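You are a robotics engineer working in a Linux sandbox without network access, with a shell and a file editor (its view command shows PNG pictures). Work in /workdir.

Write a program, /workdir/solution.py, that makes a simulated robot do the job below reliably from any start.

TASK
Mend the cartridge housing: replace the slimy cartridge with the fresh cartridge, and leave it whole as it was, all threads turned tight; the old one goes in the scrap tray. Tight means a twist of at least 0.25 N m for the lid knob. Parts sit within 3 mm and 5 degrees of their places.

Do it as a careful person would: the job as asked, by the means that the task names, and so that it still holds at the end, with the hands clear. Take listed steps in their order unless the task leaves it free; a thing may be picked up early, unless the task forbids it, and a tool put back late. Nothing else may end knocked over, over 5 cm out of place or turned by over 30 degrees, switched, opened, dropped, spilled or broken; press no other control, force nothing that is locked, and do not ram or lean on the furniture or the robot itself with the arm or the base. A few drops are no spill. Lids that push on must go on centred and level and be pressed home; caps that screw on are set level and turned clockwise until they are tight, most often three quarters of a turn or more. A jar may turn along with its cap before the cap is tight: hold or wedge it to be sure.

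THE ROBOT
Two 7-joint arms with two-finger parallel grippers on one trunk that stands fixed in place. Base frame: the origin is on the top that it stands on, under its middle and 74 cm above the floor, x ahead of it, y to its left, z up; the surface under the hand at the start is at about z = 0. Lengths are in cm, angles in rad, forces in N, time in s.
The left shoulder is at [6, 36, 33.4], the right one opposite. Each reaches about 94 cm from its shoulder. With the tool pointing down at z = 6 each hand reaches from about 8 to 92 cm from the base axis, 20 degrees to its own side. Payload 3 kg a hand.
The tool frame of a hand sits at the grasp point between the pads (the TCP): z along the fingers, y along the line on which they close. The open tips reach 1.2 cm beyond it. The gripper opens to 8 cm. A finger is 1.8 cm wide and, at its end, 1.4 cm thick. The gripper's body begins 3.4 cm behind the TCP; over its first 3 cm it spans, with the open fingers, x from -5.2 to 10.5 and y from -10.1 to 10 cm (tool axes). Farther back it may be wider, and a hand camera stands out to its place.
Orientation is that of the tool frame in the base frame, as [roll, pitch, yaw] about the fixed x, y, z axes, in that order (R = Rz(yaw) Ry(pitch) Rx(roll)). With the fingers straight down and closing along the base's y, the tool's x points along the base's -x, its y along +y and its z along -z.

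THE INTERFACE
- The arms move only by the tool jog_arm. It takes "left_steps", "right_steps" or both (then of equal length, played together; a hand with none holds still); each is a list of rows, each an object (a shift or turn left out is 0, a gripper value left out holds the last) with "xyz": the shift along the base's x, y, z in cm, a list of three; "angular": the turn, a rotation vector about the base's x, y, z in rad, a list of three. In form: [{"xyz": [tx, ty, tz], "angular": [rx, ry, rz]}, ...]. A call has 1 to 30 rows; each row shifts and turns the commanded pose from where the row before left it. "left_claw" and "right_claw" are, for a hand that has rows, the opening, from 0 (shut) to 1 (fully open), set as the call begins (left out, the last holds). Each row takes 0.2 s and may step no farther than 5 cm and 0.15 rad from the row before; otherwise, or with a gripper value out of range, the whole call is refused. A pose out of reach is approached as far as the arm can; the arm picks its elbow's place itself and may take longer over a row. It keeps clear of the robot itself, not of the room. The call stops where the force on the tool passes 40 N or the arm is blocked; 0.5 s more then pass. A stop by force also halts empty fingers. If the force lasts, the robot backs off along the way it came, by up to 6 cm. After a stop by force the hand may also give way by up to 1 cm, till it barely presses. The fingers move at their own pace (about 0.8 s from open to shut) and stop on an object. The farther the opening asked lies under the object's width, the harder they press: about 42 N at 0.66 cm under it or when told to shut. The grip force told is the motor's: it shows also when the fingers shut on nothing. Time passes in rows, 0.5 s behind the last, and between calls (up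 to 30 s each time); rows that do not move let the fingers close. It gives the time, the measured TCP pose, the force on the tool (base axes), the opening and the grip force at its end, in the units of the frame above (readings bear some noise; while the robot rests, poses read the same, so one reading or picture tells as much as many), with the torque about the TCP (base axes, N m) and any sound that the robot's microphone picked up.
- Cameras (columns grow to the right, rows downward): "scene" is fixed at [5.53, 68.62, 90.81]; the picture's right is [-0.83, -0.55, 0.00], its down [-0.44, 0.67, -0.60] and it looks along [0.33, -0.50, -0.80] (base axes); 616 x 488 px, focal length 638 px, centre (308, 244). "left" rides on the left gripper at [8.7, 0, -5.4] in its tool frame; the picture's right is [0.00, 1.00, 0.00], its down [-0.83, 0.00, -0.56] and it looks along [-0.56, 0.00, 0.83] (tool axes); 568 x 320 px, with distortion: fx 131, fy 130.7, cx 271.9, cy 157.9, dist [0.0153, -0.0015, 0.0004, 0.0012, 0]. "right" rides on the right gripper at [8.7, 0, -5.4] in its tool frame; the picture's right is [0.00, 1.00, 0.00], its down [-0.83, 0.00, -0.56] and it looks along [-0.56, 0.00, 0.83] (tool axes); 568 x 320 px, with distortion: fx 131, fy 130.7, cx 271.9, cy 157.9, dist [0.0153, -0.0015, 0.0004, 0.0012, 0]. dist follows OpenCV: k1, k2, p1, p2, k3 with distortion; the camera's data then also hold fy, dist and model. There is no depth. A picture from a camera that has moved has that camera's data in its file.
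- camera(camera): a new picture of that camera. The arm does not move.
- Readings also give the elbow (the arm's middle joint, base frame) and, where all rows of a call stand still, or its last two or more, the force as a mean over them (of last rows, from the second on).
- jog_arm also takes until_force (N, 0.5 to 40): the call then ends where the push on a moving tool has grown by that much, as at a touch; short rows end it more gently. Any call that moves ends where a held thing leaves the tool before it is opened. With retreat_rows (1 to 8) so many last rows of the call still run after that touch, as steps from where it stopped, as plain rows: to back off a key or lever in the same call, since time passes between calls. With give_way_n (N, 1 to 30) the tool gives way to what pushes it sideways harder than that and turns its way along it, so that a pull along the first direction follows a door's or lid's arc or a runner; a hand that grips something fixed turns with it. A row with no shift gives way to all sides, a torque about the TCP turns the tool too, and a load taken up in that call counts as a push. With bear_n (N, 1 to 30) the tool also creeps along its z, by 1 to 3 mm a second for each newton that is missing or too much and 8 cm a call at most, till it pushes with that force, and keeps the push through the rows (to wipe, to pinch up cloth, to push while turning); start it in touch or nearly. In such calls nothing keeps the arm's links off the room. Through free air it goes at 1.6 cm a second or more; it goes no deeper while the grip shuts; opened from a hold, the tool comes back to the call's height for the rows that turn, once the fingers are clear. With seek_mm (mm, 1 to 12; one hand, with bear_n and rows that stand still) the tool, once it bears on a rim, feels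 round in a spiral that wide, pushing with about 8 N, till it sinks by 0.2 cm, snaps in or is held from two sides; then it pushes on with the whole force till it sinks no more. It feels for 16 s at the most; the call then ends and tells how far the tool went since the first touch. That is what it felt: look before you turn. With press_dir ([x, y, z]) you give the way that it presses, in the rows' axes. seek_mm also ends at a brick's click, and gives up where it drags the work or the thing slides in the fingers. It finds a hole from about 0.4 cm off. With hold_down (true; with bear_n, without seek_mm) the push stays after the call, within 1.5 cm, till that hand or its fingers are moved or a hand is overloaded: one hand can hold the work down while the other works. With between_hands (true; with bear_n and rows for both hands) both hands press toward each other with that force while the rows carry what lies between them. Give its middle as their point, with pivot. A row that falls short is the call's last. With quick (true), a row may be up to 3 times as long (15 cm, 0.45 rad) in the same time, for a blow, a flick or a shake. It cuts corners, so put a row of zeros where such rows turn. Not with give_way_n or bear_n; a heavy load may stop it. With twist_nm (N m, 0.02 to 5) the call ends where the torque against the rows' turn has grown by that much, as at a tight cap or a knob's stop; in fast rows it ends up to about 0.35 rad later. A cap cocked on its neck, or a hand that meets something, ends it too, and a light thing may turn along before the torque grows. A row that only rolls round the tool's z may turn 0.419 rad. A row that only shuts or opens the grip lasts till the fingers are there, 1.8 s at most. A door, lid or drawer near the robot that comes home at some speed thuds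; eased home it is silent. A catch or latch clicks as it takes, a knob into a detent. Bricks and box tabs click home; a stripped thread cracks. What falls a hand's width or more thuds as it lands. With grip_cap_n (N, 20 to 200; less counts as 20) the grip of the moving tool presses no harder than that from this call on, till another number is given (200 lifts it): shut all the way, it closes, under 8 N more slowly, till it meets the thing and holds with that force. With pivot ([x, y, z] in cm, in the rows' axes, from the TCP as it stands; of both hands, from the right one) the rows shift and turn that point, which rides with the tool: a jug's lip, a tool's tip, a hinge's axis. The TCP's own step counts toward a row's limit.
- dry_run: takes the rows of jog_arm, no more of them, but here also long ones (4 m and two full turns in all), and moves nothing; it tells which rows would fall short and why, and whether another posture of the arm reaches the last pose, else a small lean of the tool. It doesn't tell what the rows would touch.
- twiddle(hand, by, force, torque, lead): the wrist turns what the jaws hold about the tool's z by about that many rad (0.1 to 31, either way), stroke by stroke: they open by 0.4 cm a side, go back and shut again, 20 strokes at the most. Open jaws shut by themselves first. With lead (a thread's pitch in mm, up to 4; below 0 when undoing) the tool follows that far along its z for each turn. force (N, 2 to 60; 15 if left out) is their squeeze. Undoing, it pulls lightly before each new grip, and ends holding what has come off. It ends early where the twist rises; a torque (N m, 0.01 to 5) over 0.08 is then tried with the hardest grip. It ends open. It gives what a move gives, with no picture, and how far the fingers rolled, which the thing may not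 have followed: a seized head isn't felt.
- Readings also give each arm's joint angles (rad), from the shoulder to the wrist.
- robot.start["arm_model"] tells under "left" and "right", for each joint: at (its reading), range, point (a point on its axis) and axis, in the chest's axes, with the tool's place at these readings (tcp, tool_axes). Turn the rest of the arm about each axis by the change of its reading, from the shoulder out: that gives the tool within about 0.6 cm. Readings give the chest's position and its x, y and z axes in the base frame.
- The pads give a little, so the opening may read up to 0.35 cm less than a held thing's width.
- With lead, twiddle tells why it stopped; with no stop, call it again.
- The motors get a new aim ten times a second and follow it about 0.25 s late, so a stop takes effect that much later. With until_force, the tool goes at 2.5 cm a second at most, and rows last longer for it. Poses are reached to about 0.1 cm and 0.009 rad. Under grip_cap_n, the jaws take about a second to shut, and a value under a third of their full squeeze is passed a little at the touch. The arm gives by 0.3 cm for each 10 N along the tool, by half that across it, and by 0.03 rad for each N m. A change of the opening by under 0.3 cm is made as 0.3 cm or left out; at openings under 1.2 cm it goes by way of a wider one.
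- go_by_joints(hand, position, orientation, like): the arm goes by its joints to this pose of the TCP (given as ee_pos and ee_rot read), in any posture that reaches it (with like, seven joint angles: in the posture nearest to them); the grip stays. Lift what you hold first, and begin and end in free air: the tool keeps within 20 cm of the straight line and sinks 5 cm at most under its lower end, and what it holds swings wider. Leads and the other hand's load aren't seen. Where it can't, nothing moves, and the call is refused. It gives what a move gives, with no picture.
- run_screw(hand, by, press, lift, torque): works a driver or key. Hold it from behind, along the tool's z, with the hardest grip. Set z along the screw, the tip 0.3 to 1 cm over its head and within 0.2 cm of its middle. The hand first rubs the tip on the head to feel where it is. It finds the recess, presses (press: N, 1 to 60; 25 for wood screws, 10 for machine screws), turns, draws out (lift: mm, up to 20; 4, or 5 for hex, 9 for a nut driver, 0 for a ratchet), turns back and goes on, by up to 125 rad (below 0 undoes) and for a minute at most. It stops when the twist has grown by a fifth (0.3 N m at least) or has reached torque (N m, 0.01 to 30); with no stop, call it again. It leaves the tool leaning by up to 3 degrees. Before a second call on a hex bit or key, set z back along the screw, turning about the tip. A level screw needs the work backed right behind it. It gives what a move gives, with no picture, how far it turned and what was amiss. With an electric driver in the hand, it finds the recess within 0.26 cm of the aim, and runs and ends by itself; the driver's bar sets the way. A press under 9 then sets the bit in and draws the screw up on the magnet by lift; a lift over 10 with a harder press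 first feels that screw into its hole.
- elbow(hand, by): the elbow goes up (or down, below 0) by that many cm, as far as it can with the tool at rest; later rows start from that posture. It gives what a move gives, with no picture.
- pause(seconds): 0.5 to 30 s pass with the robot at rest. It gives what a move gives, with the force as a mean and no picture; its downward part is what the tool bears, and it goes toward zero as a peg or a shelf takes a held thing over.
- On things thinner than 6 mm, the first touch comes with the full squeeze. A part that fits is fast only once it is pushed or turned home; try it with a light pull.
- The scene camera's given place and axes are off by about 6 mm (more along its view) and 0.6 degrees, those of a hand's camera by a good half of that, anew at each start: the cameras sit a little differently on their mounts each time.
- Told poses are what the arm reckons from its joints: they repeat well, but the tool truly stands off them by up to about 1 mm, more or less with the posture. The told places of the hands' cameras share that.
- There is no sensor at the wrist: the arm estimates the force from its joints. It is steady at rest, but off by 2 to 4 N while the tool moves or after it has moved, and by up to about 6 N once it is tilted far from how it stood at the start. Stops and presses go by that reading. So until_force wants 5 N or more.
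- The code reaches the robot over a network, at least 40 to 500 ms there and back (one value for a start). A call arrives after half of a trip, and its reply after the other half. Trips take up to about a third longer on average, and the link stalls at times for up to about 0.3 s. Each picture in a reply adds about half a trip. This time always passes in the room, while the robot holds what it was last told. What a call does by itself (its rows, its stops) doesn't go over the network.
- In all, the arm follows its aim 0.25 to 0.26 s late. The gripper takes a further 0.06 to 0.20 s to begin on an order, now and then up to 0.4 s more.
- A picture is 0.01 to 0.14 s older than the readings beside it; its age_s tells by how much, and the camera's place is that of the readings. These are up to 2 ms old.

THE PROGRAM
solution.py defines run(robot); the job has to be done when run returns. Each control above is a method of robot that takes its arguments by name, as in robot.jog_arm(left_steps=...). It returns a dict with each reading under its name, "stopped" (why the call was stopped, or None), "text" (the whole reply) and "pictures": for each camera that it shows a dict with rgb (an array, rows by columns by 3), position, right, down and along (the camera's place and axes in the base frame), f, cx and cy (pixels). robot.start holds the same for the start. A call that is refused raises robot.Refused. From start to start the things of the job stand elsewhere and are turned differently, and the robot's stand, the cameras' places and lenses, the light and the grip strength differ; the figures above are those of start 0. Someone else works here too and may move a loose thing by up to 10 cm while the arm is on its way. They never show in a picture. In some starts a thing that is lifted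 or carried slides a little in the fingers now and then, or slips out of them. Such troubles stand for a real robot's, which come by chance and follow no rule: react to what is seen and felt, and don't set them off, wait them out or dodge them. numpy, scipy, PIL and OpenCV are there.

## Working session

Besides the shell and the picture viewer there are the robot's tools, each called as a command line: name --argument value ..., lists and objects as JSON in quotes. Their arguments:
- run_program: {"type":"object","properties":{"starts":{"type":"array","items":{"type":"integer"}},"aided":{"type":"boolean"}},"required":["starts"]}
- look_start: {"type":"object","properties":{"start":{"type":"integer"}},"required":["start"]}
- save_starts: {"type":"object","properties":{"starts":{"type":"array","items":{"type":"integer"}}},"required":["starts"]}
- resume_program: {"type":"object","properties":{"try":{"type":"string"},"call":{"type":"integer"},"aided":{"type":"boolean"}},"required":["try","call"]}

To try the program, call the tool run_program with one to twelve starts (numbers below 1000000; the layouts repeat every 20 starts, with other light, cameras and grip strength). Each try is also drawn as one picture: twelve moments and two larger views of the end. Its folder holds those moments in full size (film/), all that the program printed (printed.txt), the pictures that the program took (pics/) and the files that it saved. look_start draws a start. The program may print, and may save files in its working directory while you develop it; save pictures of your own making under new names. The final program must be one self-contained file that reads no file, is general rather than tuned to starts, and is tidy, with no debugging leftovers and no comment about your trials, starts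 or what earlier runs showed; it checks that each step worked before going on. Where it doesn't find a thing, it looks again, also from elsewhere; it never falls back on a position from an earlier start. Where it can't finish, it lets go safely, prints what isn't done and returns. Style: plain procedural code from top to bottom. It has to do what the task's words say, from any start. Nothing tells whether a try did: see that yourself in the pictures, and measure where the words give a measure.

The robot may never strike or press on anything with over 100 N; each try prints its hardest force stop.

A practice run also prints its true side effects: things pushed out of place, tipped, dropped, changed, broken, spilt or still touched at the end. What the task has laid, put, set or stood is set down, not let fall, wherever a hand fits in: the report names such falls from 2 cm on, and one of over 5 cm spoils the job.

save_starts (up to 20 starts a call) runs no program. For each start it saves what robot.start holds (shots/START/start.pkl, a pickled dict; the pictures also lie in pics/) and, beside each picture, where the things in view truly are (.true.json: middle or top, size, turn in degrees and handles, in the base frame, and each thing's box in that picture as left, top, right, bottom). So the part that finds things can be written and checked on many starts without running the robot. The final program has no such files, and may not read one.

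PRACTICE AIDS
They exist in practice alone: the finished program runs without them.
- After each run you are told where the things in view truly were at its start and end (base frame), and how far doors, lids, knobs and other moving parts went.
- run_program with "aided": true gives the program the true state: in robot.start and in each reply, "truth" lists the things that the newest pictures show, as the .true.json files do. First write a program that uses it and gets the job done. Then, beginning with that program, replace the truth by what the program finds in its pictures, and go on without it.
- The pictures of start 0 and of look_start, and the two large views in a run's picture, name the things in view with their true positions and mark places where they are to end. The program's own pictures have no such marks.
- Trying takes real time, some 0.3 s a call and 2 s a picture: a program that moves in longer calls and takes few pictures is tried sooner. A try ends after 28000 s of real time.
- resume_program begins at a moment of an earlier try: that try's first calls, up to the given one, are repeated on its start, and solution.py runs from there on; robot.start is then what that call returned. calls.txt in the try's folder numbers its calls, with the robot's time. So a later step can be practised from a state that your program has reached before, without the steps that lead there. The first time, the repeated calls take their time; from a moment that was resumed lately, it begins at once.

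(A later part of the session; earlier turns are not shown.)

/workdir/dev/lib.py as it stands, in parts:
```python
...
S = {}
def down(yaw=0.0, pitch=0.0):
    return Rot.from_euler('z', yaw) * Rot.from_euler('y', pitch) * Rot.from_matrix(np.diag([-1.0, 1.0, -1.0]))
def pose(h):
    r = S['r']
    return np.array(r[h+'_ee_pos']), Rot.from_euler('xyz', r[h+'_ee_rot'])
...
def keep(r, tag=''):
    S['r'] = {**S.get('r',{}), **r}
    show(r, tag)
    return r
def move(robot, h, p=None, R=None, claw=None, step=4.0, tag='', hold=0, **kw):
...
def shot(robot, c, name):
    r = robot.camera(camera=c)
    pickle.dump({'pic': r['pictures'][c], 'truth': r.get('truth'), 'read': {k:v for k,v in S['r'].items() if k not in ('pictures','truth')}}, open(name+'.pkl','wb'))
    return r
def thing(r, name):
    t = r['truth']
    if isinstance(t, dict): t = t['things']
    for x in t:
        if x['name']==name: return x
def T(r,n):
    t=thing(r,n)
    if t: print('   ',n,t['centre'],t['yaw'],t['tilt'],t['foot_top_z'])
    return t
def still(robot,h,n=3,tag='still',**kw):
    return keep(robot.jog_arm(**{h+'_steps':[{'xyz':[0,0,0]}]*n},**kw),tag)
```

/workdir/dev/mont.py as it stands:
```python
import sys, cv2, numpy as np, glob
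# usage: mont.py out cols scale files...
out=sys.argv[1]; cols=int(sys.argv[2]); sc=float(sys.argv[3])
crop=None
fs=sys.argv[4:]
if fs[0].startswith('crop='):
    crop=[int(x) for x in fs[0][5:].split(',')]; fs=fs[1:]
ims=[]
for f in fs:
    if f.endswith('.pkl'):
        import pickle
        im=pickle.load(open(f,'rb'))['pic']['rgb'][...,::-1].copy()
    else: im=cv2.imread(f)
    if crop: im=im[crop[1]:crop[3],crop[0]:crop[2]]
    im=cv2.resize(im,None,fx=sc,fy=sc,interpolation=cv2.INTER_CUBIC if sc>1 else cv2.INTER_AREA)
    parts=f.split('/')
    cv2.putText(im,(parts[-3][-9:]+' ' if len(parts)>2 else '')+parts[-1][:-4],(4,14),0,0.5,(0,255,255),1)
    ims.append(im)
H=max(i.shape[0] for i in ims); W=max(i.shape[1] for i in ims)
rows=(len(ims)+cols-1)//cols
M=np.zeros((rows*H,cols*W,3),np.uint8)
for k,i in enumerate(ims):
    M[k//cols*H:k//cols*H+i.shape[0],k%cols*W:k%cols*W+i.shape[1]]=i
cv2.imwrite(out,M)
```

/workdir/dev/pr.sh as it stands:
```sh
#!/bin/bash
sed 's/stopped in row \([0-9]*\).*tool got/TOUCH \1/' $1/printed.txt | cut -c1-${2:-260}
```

View /workdir/runs/010_start0/film.png

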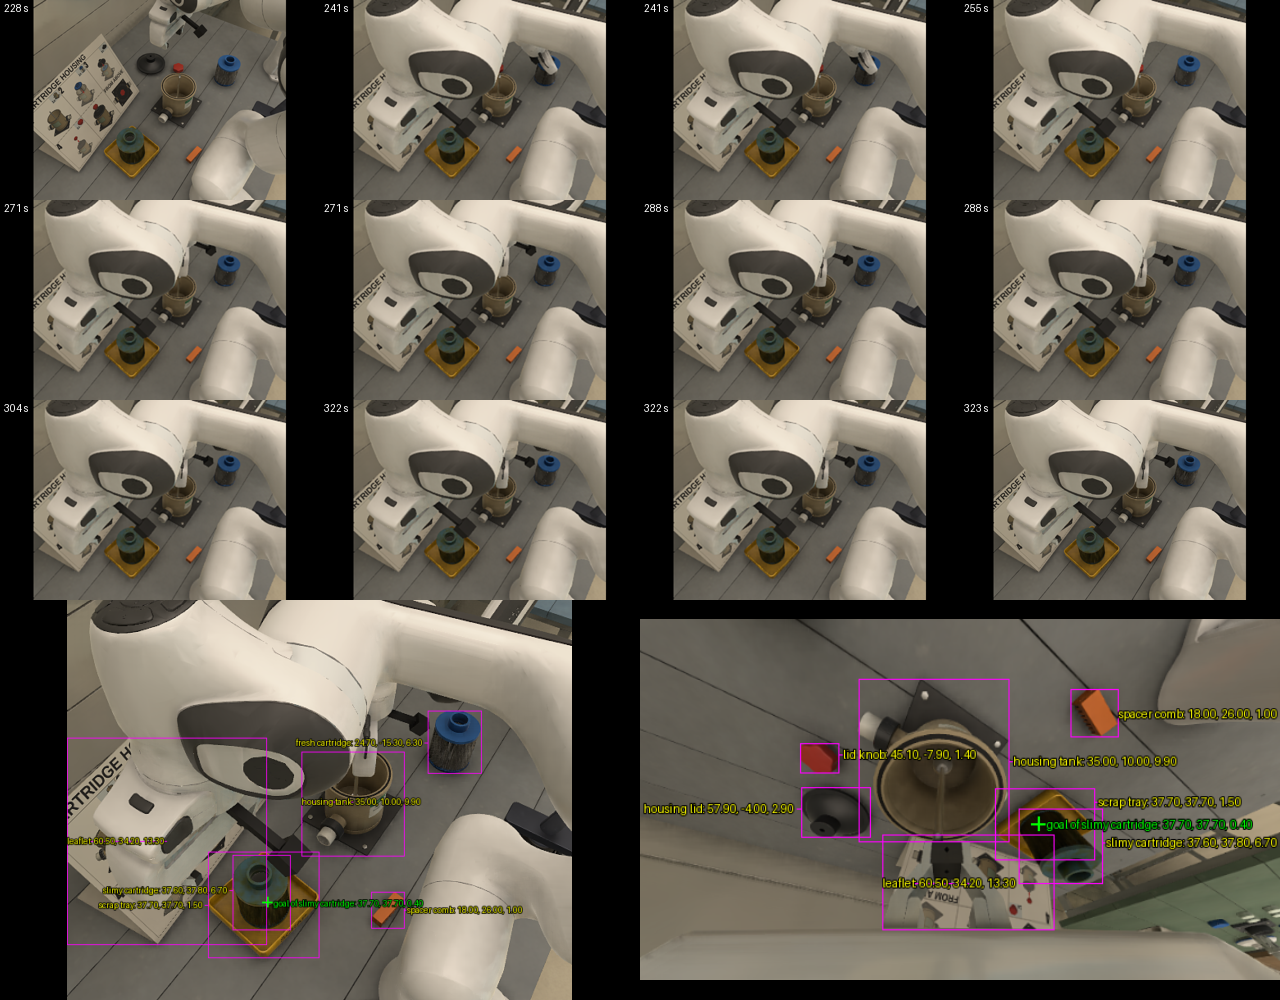

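```bash
cd /workdir; cat > dev/e8.py <<'EOF'
def run(robot):
    S['hands']=('right',)
    h='right'
    keep(robot.pause(seconds=0.5),'start')
    yaw=np.radians(45); R=down(yaw,np.radians(41)); u=np.array([np.cos(yaw),np.sin(yaw),0])
    c=np.array([35,10,0.]); f=np.array([24.7,-15.4,0])
    move(robot,h,f+[0,0,30],R,claw=0.9)
    for k in range(3):
        r=shot(robot,h,'a'); f=np.array(T(r,'fresh cartridge')['centre'])*[1,1,0]
        move(robot,h,f+[0,0,15]+0.1*u,R,step=3,claw=0.9)
        move(robot,h,f+[0,0,12.15]+0.1*u,R,step=0.5,until_force=6)
        move(robot,h,claw=0,hold=3,grip_cap_n=200)
        r=move(robot,h,f+[0,0,34],R,step=3)
        if r['right_finger_gap']>4: break
    r=move(robot,h,c+[0,0,34]+0.1*u,R,step=3);  T(r,'fresh cartridge')
    r=move(robot,h,c+[0,0,16]+0.1*u,R,step=1,until_force=6);  T(r,'fresh cartridge')
    r=move(robot,h,c+[0,0,13.5]+0.1*u,R,step=0.2,until_force=6);  T(r,'fresh cartridge')
    move(robot,h,claw=0.75,hold=3)
    r=move(robot,h,c+[0,0,25]+0.5*u,R,step=2);  T(r,'fresh cartridge')
    R=down(np.radians(30))
    l=np.array([57.9,-4,0])
    move(robot,h,l+[0,0,27],R,claw=1)
    for k in range(3):
        r=shot(robot,h,'a'); l=np.array(T(r,'housing lid')['centre'])*[1,1,0]
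        move(robot,h,l+[0,0,5.2],R,step=3,claw=1)
        move(robot,h,claw=0,hold=3)
        r=move(robot,h,l+[0,0,28],R,step=3)
        if r['right_finger_gap']>4: break
    r=move(robot,h,c+[0,0,28],R,step=3)
    r=move(robot,h,c+[0,0,22],R,step=1)
    c=c+pose(h)[0]*[1,1,0]-np.array(T(r,'housing lid')['centre'])*[1,1,0]
    for off in ([0,0],[0.07,0],[0,-0.12],[0.2,0],[0,0.3],[-0.3,0.25]):
        print('OFFSET',off)
        o=np.array(off+[0])
        move(robot,h,c+o+[0,0,21],R,step=0.5)
        r=move(robot,h,c+o+[0,0,20.2],R,step=0.3); T(r,'housing lid')
        r=move(robot,h,c+o+[0,0,17.3],R,step=0.15,until_force=5); T(r,'housing lid')
        if pose(h)[0][2]>19:
            r=still(robot,h,3,bear_n=10,seek_mm=5); T(r,'housing lid')
        p,_=pose(h)
        move(robot,h,[p[0],p[1],21],step=0.5)
EOF
cat dev/lib.py dev/e8.py > solution.py
```

```text
(no output)
```

resume_program --try "runs/008_start0" --call 77 --aided true

```text
start 0: the program ran to its end; ended at 330 s after 48 calls; force stops 0; side effects: cf lid is still touched; picture: runs/011_start0/film.png
truly, at the start (base frame, cm): fresh cartridge middle [24.7, -15.4, 6.3], turned 170.0 degrees; housing lid middle [35.0, 10.0, 15.6], turned -90.0 degrees; lid knob middle [35.0, 10.0, 19.9], turned -90.0 degrees; scrap top [37.7, 37.7, 0.4], turned -98.0 degrees; leaflet middle [60.5, 34.2, 13.3], turned -85.0 degrees; scrap tray middle [37.7, 37.7, 1.5], turned -98.0 degrees; housing tank middle [35.0, 10.0, 9.9], turned -90.0 degrees
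truly, at the end (base frame, cm): fresh cartridge middle [35.0, 10.0, 8.3], turned 178.0 degrees; housing lid middle [34.6, 10.2, 18.8], turned -90.0 degrees; lid knob middle [45.1, -7.9, 1.4], turned -90.0 degrees; slimy cartridge middle [37.6, 37.8, 6.7], turned -55.0 degrees; scrap top [37.7, 37.7, 0.4], turned -98.0 degrees; housing tank middle [35.0, 10.0, 9.9], turned -90.0 degrees; spacer comb middle [18.0, 26.0, 1.0], turned -99.0 degrees; scrap tray middle [37.7, 37.7, 1.5], turned -98.0 degrees; leaflet middle [60.5, 34.2, 13.3], turned -85.0 degrees
309.3 stop=None r p[35.03, 9.81, 20.99] r[-3.142, -0.002, -2.615] F[0.5, 1.8, -0.7] M[-0.46, 0.16, -0.29] gap4.38 gf42.3
OFFSET [0.2, 0]
move t=310.1 stop=None r p[35.32, 9.91, 21.02] r[3.14, -0.002, -2.615] F[0.3, 1.8, -0.9] M[-0.57, 0.2, -0.25] gap4.38 gf42.3
move t=311.3 stop=None r p[35.12, 9.99, 20.21] r[-3.141, -0.003, -2.622] F[-3.0, 1.2, 0.3] M[-0.32, 0.03, -0.3] gap4.38 gf41.9
    housing lid [35.1, 10.0, 18.0] -90.0 0 [15.0, 20.9]
move t=314.2 stop=stopped in row 12 (right hand): the force on the tool changed by as much as was asked; the commanded pose now lies on the row's line, as far along as the tool got r p[35.12, 9.99, 18.77] r[3.14, 0.005, -2.62] F[-4.3, 0.5, 0.0] M[-0.15, -0.05, -0.32] gap4.38 gf42.6
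    housing lid [35.1, 10.0, 16.5] -90.0 0 [13.6, 19.5]
move t=315.9 stop=None r p[35.31, 9.91, 21.0] r[3.14, 0.005, -2.621] F[1.3, 0.7, 0.0] M[-0.38, 0.34, -0.08] gap4.38 gf42.1
OFFSET [0, 0.3]
move t=316.9 stop=None r p[34.99, 10.26, 21.09] r[-3.142, -0.002, -2.622] F[1.1, 0.4, -0.3] M[-0.24, 0.22, -0.12] gap4.38 gf42.3
move t=318.1 stop=None r p[35.03, 10.11, 20.09] r[-3.14, 0.002, -2.611] F[-1.5, -2.6, -0.3] M[-0.4, 0.24, 0.02] gap4.38 gf42.2
    housing lid [35.1, 10.1, 17.9] -90.0 0 [14.9, 20.8]
move t=321.8 stop=stopped in row 15 (right hand): the force on the tool changed by as much as was asked; the commanded pose now lies on the row's line, as far along as the tool got r p[35.0, 10.13, 17.93] r[-3.136, -0.005, -2.623] F[-0.9, -5.0, 0.3] M[-0.34, -0.03, -0.15] gap4.38 gf42.0
    housing lid [35.0, 10.1, 15.7] -90.0 0 [12.7, 18.7]
move t=323.8 stop=None r p[35.08, 10.38, 21.12] r[3.138, 0.003, -2.622] F[1.2, 1.1, -0.4] M[-0.26, 0.22, -0.35] gap4.38 gf42.1
OFFSET [-0.3, 0.25]
move t=324.6 stop=None r p[34.75, 10.17, 20.95] r[3.14, -0.005, -2.613] F[1.9, 1.1, -0.1] M[-0.31, 0.41, -0.24] gap4.38 gf41.7
move t=325.9 stop=None r p[34.88, 10.11, 20.43] r[-3.134, 0.005, -2.623] F[5.3, -0.6, 2.7] M[-0.52, 0.28, -0.17] gap4.38 gf42.1
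    housing lid [34.9, 10.1, 18.2] -90.0 0 [15.2, 21.2]
move t=328.7 stop=stopped in row 11 (right hand): the force on the tool changed by as much as was asked; the commanded pose now lies on the row's line, as far along as the tool got r p[34.9, 10.06, 18.96] r[3.14, 0.003, -2.616] F[4.3, 0.8, -0.1] M[-0.35, 0.04, -0.29] gap4.38 gf41.7
    housing lid [34.9, 10.1, 16.7] -90.0 0 [13.8, 19.7]
move t=330.3 stop=None r p[34.59, 10.2, 21.0] r[3.138, 0.002, -2.616] F[1.4, 2.7, -0.2] M[-0.53, 0.13, 0.02] gap4.38 gf41.7
```

```bash
cd /workdir; dev/pr.sh runs/011_start0 330
```

```text
start t=232.3 stop=None r p[30.06, -54.9, 45.06] r[-3.141, 0.001, -3.141] F[-0.8, 1.4, -0.2] M[-0.4, -0.06, -0.2] gap8.0 gf0.1
move t=235.1 stop=None r p[24.61, -15.4, 29.96] r[-3.136, -0.722, -2.356] F[-2.9, 0.2, 1.6] M[-0.24, -0.35, 0.02] gap7.2 gf0.1
    fresh cartridge [24.7, -15.4, 6.3] 170.0 0 [0.0, 12.5]
move t=237.7 stop=None r p[24.72, -15.41, 15.05] r[3.135, -0.71, -2.351] F[-2.8, -0.7, 1.2] M[0.05, -0.41, 0.07] gap7.2 gf0.1
move t=239.5 stop=None r p[24.77, -15.34, 12.15] r[-3.141, -0.714, -2.363] F[-1.4, -0.1, 1.0] M[-0.1, -0.32, 0.03] gap7.2 gf0.1
move t=241.3 stop=None r p[24.77, -15.32, 12.16] r[3.138, -0.714, -2.362] F[-1.6, 0.1, 0.9] M[-0.15, -0.36, 0.04] gap4.19 gf41.1
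move t=243.8 stop=stopped in row 8 (right hand): the held thing left the tool; the commanded pose is now the measured one r p[24.72, -15.43, 33.97] r[-3.138, -0.717, -2.356] F[-3.7, -0.6, 2.0] M[0.01, -0.56, 0.19] gap1.52 gf0.1
    TEXT: ['heard: thud']
    fresh cartridge [28.5, -12.0, 6.3] 178.0 0 [0.0, 12.5]
move t=246.0 stop=None r p[28.53, -11.91, 15.0] r[-3.135, -0.719, -2.358] F[-1.9, 0.3, 0.9] M[-0.23, -0.35, 0.11] gap7.18 gf0.0
move t=247.8 stop=None r p[28.62, -11.93, 12.21] r[3.137, -0.714, -2.349] F[-2.3, -0.9, 1.1] M[0.01, -0.39, 0.12] gap7.18 gf0.1
move t=249.6 stop=None r p[28.62, -11.93, 12.2] r[3.137, -0.714, -2.358] F[-2.2, -0.6, 1.5] M[-0.01, -0.28, 0.13] gap4.1 gf39.1
move t=251.8 stop=None r p[28.48, -12.08, 33.94] r[-3.142, -0.716, -2.356] F[-2.2, 0.1, -0.4] M[-0.31, -0.39, 0.14] gap4.1 gf38.9
move t=254.2 stop=None r p[35.05, 10.15, 33.95] r[-3.138, -0.717, -2.354] F[-1.7, -0.4, 0.1] M[-0.13, -0.11, -0.11] gap4.1 gf39.7
    fresh cartridge [35.0, 10.1, 28.0] 179.0 0 [21.7, 34.3]
move t=262.0 stop=None r p[35.03, 10.14, 16.05] r[3.14, -0.712, -2.356] F[-1.5, -0.6, -0.4] M[-0.13, -0.1, -0.15] gap4.1 gf39.7
    fresh cartridge [35.0, 10.1, 10.1] 178.0 0 [3.8, 16.4]
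move t=265.0 stop=TOUCH 12 r p[35.05, 10.09, 14.2] r[3.138, -0.712, -2.355] F[-1.7, -0.1, 2.4] M[-0.11, -0.04, 0.11] gap4.1 gf39.4
    fresh cartridge [35.0, 10.0, 8.3] 178.0 0 [2.0, 14.5]
move t=266.6 stop=None r p[35.05, 10.09, 14.2] r[3.138, -0.712, -2.355] F[-1.7, -0.3, 1.8] M[-0.11, -0.09, 0.1] gap6.0 gf0.2
move t=268.4 stop=None r p[35.33, 10.24, 25.05] r[3.138, -0.712, -2.355] F[-1.8, 0.0, 1.3] M[-0.25, -0.33, -0.08] gap6.0 gf0.2
    fresh cartridge [35.0, 10.0, 8.3] 178.0 0 [2.0, 14.5]
move t=270.4 stop=None r p[57.9, -3.93, 27.01] r[-3.14, -0.009, -2.618] F[0.1, 1.8, 0.2] M[-0.38, -0.11, -0.2] gap8.0 gf0.0
    housing lid [57.9, -4.0, 2.9] -90.0 0 [0.0, 5.8]
move t=272.8 stop=None r p[57.9, -3.94, 5.14] r[-3.14, 0.002, -2.62] F[-0.2, 1.5, 1.2] M[-0.34, 0.05, -0.27] gap8.0 gf0.1
move t=274.8 stop=None r p[57.88, -3.96, 5.14] r[-3.138, 0.002, -2.62] F[-1.0, 1.4, 1.5] M[-0.5, 0.0, -0.31] gap4.37 gf41.9
move t=277.0 stop=None r p[57.85, -4.12, 27.98] r[3.137, -0.004, -2.62] F[1.0, 2.3, -2.0] M[-0.35, 0.12, -0.1] gap4.37 gf41.7
move t=279.9 stop=None r p[35.05, 10.02, 28.0] r[-3.141, 0.007, -2.615] F[0.4, 0.0, -0.4] M[-0.22, 0.1, -0.31] gap4.37 gf42.2
move t=281.9 stop=None r p[34.94, 10.03, 21.93] r[-3.14, 0.003, -2.615] F[-0.6, 1.4, -0.5] M[-0.36, -0.07, -0.14] gap4.37 gf42.1
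    housing lid [34.9, 10.1, 19.7] -90.0 0 [16.8, 22.6]
OFFSET [0, 0]
move t=283.7 stop=None r p[35.01, 9.97, 21.15] r[-3.14, -0.005, -2.623] F[0.5, 0.7, -1.2] M[-0.43, 0.01, -0.27] gap4.37 gf42.2
move t=285.1 stop=None r p[35.1, 9.94, 20.21] r[3.141, 0.004, -2.615] F[0.5, 1.6, -0.4] M[-0.26, 0.12, -0.16] gap4.37 gf42.2
    housing lid [35.1, 10.0, 18.0] -90.0 0 [15.0, 20.9]
move t=289.4 stop=TOUCH 18 r p[35.07, 9.97, 17.85] r[-3.138, 0.002, -2.616] F[1.1, -0.8, 1.6] M[-0.03, 0.13, -0.22] gap4.37 gf42.0
    housing lid [35.1, 10.0, 15.6] -90.0 0 [12.7, 18.5]
move t=292.2 stop=None r p[35.08, 9.91, 20.95] r[3.136, -0.007, -2.616] F[0.2, 2.1, -0.7] M[-0.52, -0.01, -0.2] gap4.37 gf41.3
OFFSET [0.07, 0]
move t=293.0 stop=None r p[35.05, 9.92, 20.98] r[-3.138, 0.002, -2.616] F[0.4, 1.4, -0.9] M[-0.35, 0.02, -0.19] gap4.37 gf41.9
move t=294.2 stop=None r p[35.11, 9.98, 20.2] r[3.138, 0.002, -2.623] F[1.0, 2.5, 0.1] M[-0.68, 0.1, -0.05] gap4.37 gf42.2
    housing lid [35.1, 10.0, 18.0] -90.0 0 [15.0, 20.9]
move t=298.7 stop=TOUCH 19 r p[35.09, 9.97, 17.84] r[-3.14, 0.002, -2.622] F[-0.4, 2.9, 1.6] M[-0.46, -0.01, -0.24] gap4.38 gf42.3
    housing lid [35.1, 10.0, 15.6] -90.0 0 [12.7, 18.5]
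move t=300.7 stop=None r p[35.12, 9.89, 20.95] r[3.14, 0.0, -2.623] F[-0.6, 1.6, -1.5] M[-0.48, 0.03, -0.21] gap4.38 gf42.2
OFFSET [0, -0.12]
move t=301.5 stop=None r p[35.03, 9.87, 21.0] r[-3.134, 0.002, -2.613] F[-0.4, 1.6, -1.7] M[-0.49, 0.06, -0.08] gap4.38 gf42.2
move t=302.7 stop=None r p[35.01, 9.88, 20.3] r[3.14, 0.0, -2.621] F[-0.7, 5.4, -0.6] M[-0.64, -0.01, -0.02] gap4.37 gf42.2
    housing lid [35.0, 9.9, 18.1] -90.0 0 [15.1, 21.0]
move t=307.3 stop=TOUCH 20 r p[35.04, 9.89, 17.85] r[-3.14, 0.0, -2.623] F[0.0, 3.1, 0.6] M[-0.66, 0.03, -0.34] gap4.38 gf41.6
    housing lid [35.1, 9.9, 15.6] -90.0 0 [12.7, 18.5]
move t=309.3 stop=None r p[35.03, 9.81, 20.99] r[-3.142, -0.002, -2.615] F[0.5, 1.8, -0.7] M[-0.46, 0.16, -0.29] gap4.38 gf42.3
OFFSET [0.2, 0]
move t=310.1 stop=None r p[35.32, 9.91, 21.02] r[3.14, -0.002, -2.615] F[0.3, 1.8, -0.9] M[-0.57, 0.2, -0.25] gap4.38 gf42.3
move t=311.3 stop=None r p[35.12, 9.99, 20.21] r[-3.141, -0.003, -2.622] F[-3.0, 1.2, 0.3] M[-0.32, 0.03, -0.3] gap4.38 gf41.9
    housing lid [35.1, 10.0, 18.0] -90.0 0 [15.0, 20.9]
move t=314.2 stop=TOUCH 12 r p[35.12, 9.99, 18.77] r[3.14, 0.005, -2.62] F[-4.3, 0.5, 0.0] M[-0.15, -0.05, -0.32] gap4.38 gf42.6
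    housing lid [35.1, 10.0, 16.5] -90.0 0 [13.6, 19.5]
move t=315.9 stop=None r p[35.31, 9.91, 21.0] r[3.14, 0.005, -2.621] F[1.3, 0.7, 0.0] M[-0.38, 0.34, -0.08] gap4.38 gf42.1
OFFSET [0, 0.3]
move t=316.9 stop=None r p[34.99, 10.26, 21.09] r[-3.142, -0.002, -2.622] F[1.1, 0.4, -0.3] M[-0.24, 0.22, -0.12] gap4.38 gf42.3
move t=318.1 stop=None r p[35.03, 10.11, 20.09] r[-3.14, 0.002, -2.611] F[-1.5, -2.6, -0.3] M[-0.4, 0.24, 0.02] gap4.38 gf42.2
    housing lid [35.1, 10.1, 17.9] -90.0 0 [14.9, 20.8]
move t=321.8 stop=TOUCH 15 r p[35.0, 10.13, 17.93] r[-3.136, -0.005, -2.623] F[-0.9, -5.0, 0.3] M[-0.34, -0.03, -0.15] gap4.38 gf42.0
    housing lid [35.0, 10.1, 15.7] -90.0 0 [12.7, 18.7]
move t=323.8 stop=None r p[35.08, 10.38, 21.12] r[3.138, 0.003, -2.622] F[1.2, 1.1, -0.4] M[-0.26, 0.22, -0.35] gap4.38 gf42.1
OFFSET [-0.3, 0.25]
move t=324.6 stop=None r p[34.75, 10.17, 20.95] r[3.14, -0.005, -2.613] F[1.9, 1.1, -0.1] M[-0.31, 0.41, -0.24] gap4.38 gf41.7
move t=325.9 stop=None r p[34.88, 10.11, 20.43] r[-3.134, 0.005, -2.623] F[5.3, -0.6, 2.7] M[-0.52, 0.28, -0.17] gap4.38 gf42.1
    housing lid [34.9, 10.1, 18.2] -90.0 0 [15.2, 21.2]
move t=328.7 stop=TOUCH 11 r p[34.9, 10.06, 18.96] r[3.14, 0.003, -2.616] F[4.3, 0.8, -0.1] M[-0.35, 0.04, -0.29] gap4.38 gf41.7
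    housing lid [34.9, 10.1, 16.7] -90.0 0 [13.8, 19.7]
move t=330.3 stop=None r p[34.59, 10.2, 21.0] r[3.138, 0.002, -2.616] F[1.4, 2.7, -0.2] M[-0.53, 0.13, 0.02] gap4.38 gf41.7
```

View /workdir/runs/011_start0/film.png

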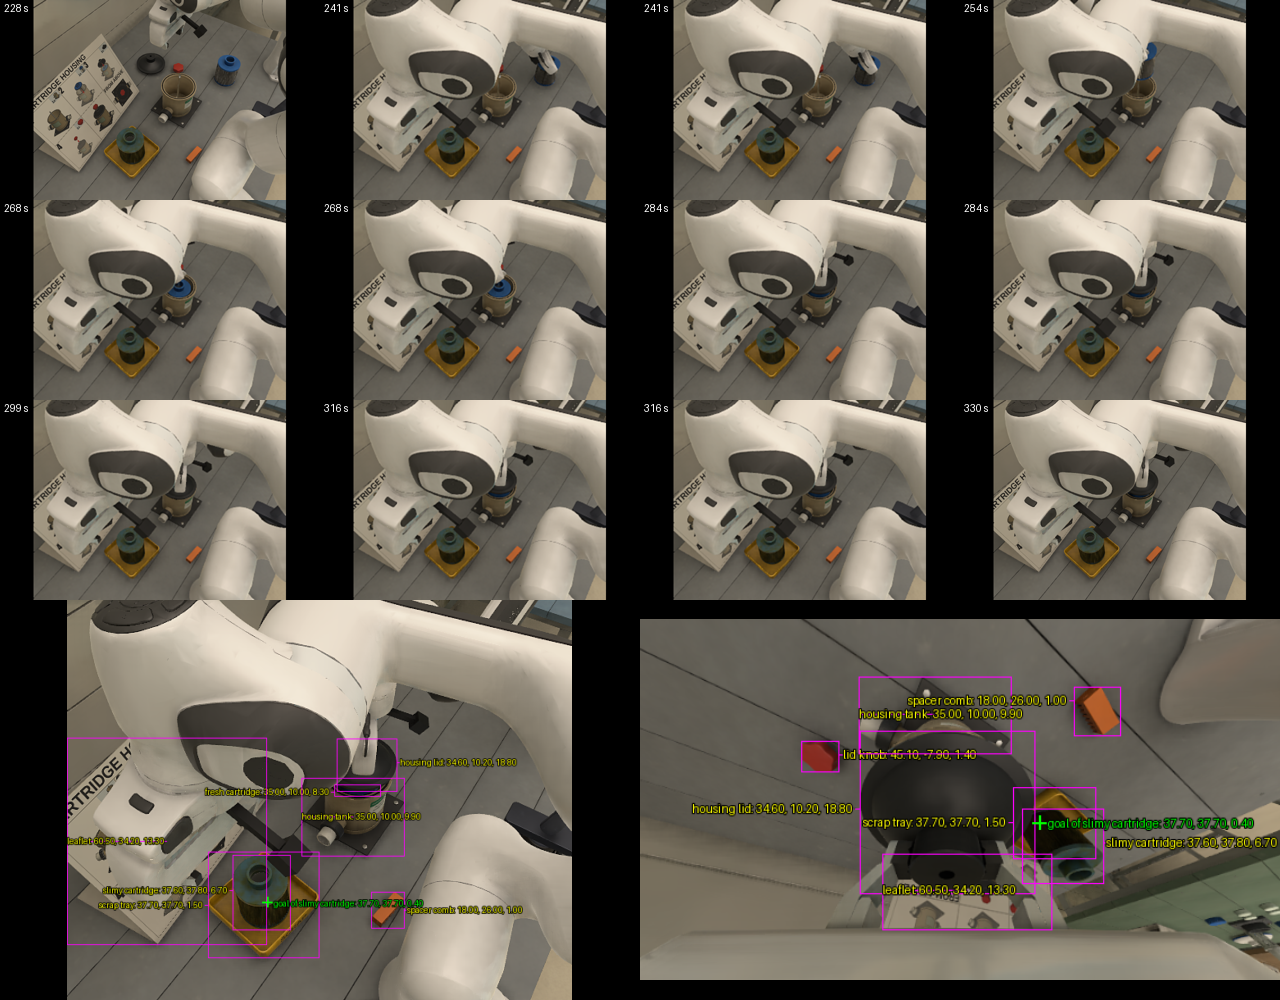

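```bash
cd /workdir; ls runs/011_start0/film runs/011_start0/pics;  python3 dev/mont.py pics/v.png 2 6 crop=200,140,350,290 runs/009_start0/c.pkl runs/009_start0/d.pkl
```

```text
runs/011_start0/film:
00_228s.png
01_241s.png
02_241s.png
03_254s.png
04_268s.png
05_268s.png
06_284s.png
07_284s.png
08_299s.png
09_316s.png
10_316s.png
11_330s.png

runs/011_start0/pics:
100_right.json
100_right.png
106_right.json
106_right.png
119_right.json
119_right.png
```

View /workdir/pics/v.png

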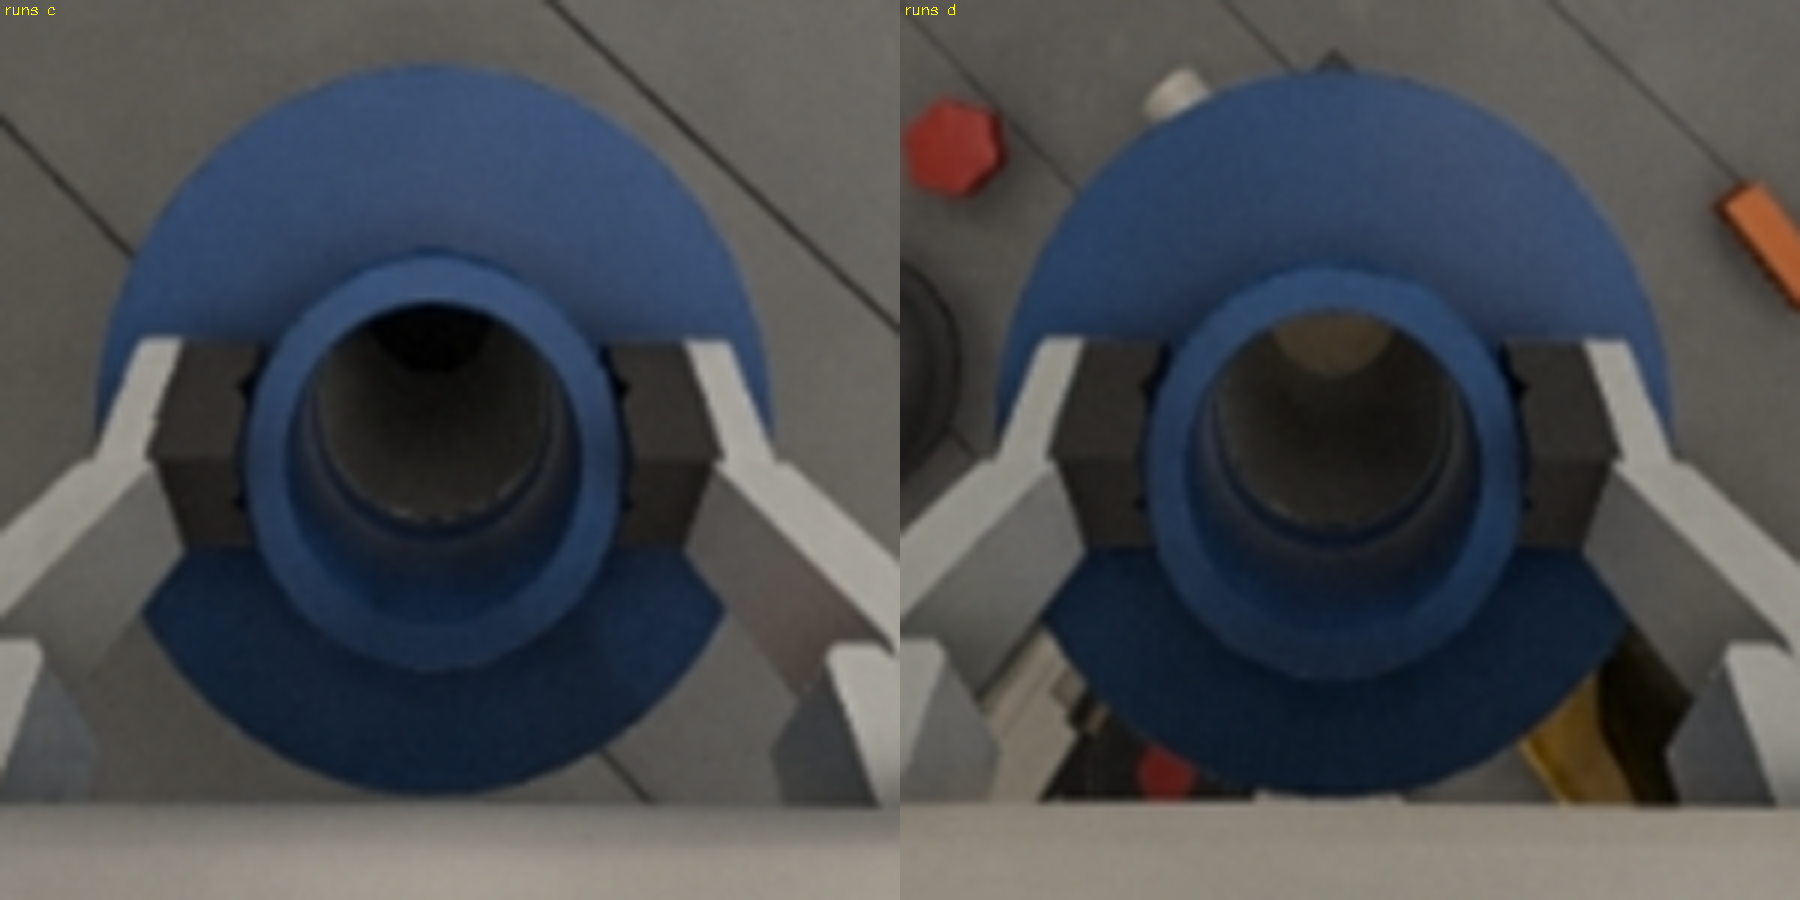

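```bash
cd /workdir; sed -n 100,108p runs/011_start0/calls.txt; cat > dev/e9.py <<'EOF'
def run(robot):
    S['hands']=('right',)
    h='right'
    r=keep(robot.pause(seconds=0.5),'start')
    if r['right_finger_gap']<4: return
    R=down(np.radians(30)); c=np.array([35.05,9.97,0.])
    move(robot,h,c+[0,0,20.2],R,step=0.5)
    r=move(robot,h,c+[0,0,17.3],R,step=0.15,until_force=7); T(r,'housing lid')
    move(robot,h,claw=1,hold=3)
    r=move(robot,h,c+[0,0,28],R); T(r,'housing lid')
    for k in range(3):
        r=shot(robot,h,'a'); l=np.array(T(r,'lid knob')['centre'])*[1,1,0]
        move(robot,h,l+[0,0,28],R,claw=0.85)
        move(robot,h,l+[0,0,2.2],R,step=3)
        move(robot,h,claw=0,hold=3)
        r=shot(robot,h,'b')
        r=move(robot,h,l+[0,0,25],R,step=3)
        if r['right_finger_gap']>4: break
    r=move(robot,h,c+[0,0,25],R,step=3)
    r=move(robot,h,c+[0,0,23],R,step=1)
    c=c+pose(h)[0]*[1,1,0]-np.array(T(r,'lid knob')['centre'])*[1,1,0]
    r=move(robot,h,c+[0,0,22.5],R,step=1); T(r,'lid knob')
    r=move(robot,h,c+[0,0,20],R,step=0.1,until_force=5); T(r,'lid knob')
    r=shot(robot,h,'c')
    for i in range(7):
        r=keep(robot.twiddle(hand=h,by=6.28,force=20,lead=1.25,torque=0.35),'twiddle'); T(r,'lid knob')
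        if r['stopped']: break
    r=shot(robot,h,'d')
EOF
cat dev/lib.py dev/e9.py > solution.py
```

```text
100 279.9 s jog_arm
101 281.9 s jog_arm
102 283.7 s jog_arm
103 285.1 s jog_arm
104 289.4 s jog_arm
105 292.2 s jog_arm
106 293.0 s jog_arm
107 294.2 s jog_arm
108 298.7 s jog_arm
```

resume_program --try "runs/011_start0" --call 101 --aided true

```text
start 0: the program ran to its end; ended at 280 s after 1 calls; force stops 0; side effects: none; picture: runs/012_start0/film.png
truly, at the start (base frame, cm): fresh cartridge middle [24.7, -15.4, 6.3], turned 170.0 degrees; housing lid middle [35.0, 10.0, 15.6], turned -90.0 degrees; lid knob middle [35.0, 10.0, 19.9], turned -90.0 degrees; scrap top [37.7, 37.7, 0.4], turned -98.0 degrees; leaflet middle [60.5, 34.2, 13.3], turned -85.0 degrees; scrap tray middle [37.7, 37.7, 1.5], turned -98.0 degrees; housing tank middle [35.0, 10.0, 9.9], turned -90.0 degrees
truly, at the end (base frame, cm): fresh cartridge middle [24.7, -15.6, 6.3], turned 177.0 degrees; housing lid middle [57.9, -4.0, 2.9], turned -90.0 degrees; lid knob middle [45.1, -7.9, 1.4], turned -90.0 degrees; slimy cartridge middle [37.6, 37.8, 6.7], turned -55.0 degrees; housing tank middle [35.0, 10.0, 9.9], turned -90.0 degrees; spacer comb middle [18.0, 26.0, 1.0], turned -99.0 degrees; scrap tray middle [37.7, 37.7, 1.5], turned -98.0 degrees; leaflet middle [60.5, 34.2, 13.3], turned -85.0 degrees
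start t=279.5 stop=None r p[34.88, 10.15, 29.08] r[3.14, 0.0, -2.616] F[0.1, 1.3, 0.9] M[-0.19, 0.05, -0.31] gap0.0 gf32.1
```

```bash
cd /workdir; dev/pr.sh runs/012_start0 330
```

```text
start t=279.5 stop=None r p[34.88, 10.15, 29.08] r[3.14, 0.0, -2.616] F[0.1, 1.3, 0.9] M[-0.19, 0.05, -0.31] gap0.0 gf32.1
```

```bash
cd /workdir; cat > dev/e10.py <<'EOF'
def run(robot):
    global show
    S['hands']=('right',)
    h='right'
    keep(robot.start,'start')
    show=lambda r,tag='': print('   !!',r['stopped'],r.get('heard')) if r['stopped'] and 'as much' not in r['stopped'] else None
    move(robot,'left',[30,55,45],down(0))
    move(robot,h,[30,-22,38],down(0.3,np.radians(41)))
    r=shot(robot,h,'a'); f=np.array(thing(r,'fresh cartridge')['centre'])*[1,1,0]
    base=np.arctan2(f[1]+36,f[0]-6)
    for k in range(10):
        yaw=base+np.radians(-15+3.3*k); tilt=41 if k%5!=4 else 0
        R=down(yaw,np.radians(tilt)); u=np.array([np.cos(yaw),np.sin(yaw),0])
        z=12.15 if tilt else 11.9
        r=move(robot,h,f+[0,0,17],R,claw=0.9)
        t=thing(r,'fresh cartridge')
        if t['tilt']>10: print('toppled',t); return
        f=np.array(t['centre'])*[1,1,0]
        move(robot,h,f+[0,0,15]+0.1*u,R,step=3,claw=0.9)
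        move(robot,h,f+[0,0,z]+0.1*u,R,step=0.5,until_force=6)
        r=move(robot,h,claw=0,hold=3,grip_cap_n=200)
        log=[]
        def note(r):
            t=thing(r,'fresh cartridge')
            log.append('g%.2f/%.0f d%s y%.0f t%d'%(r['right_finger_gap'],r['right_grip_force'],np.round(np.array(t['centre'])-r['right_ee_pos'],1).tolist(),(t['yaw']-np.degrees(yaw))%360,t['tilt']))
        note(r)
        r=move(robot,h,f+[0,0,24],R,step=3); note(r)
        if r['right_finger_gap']>4:
            r=move(robot,h,f+[0,0,14],R,step=3); note(r)
        if r['right_finger_gap']>4:
            r=move(robot,h,f+[0,0,11.5],R,step=0.3,until_force=6)
        print(k,tilt,' | '.join(log))
        move(robot,h,claw=0.9,hold=3)
        move(robot,h,pose(h)[0]*[1,1,0]+[0,0,18])
EOF
cat dev/lib.py dev/e10.py > solution.py
```

```text
(no output)
```

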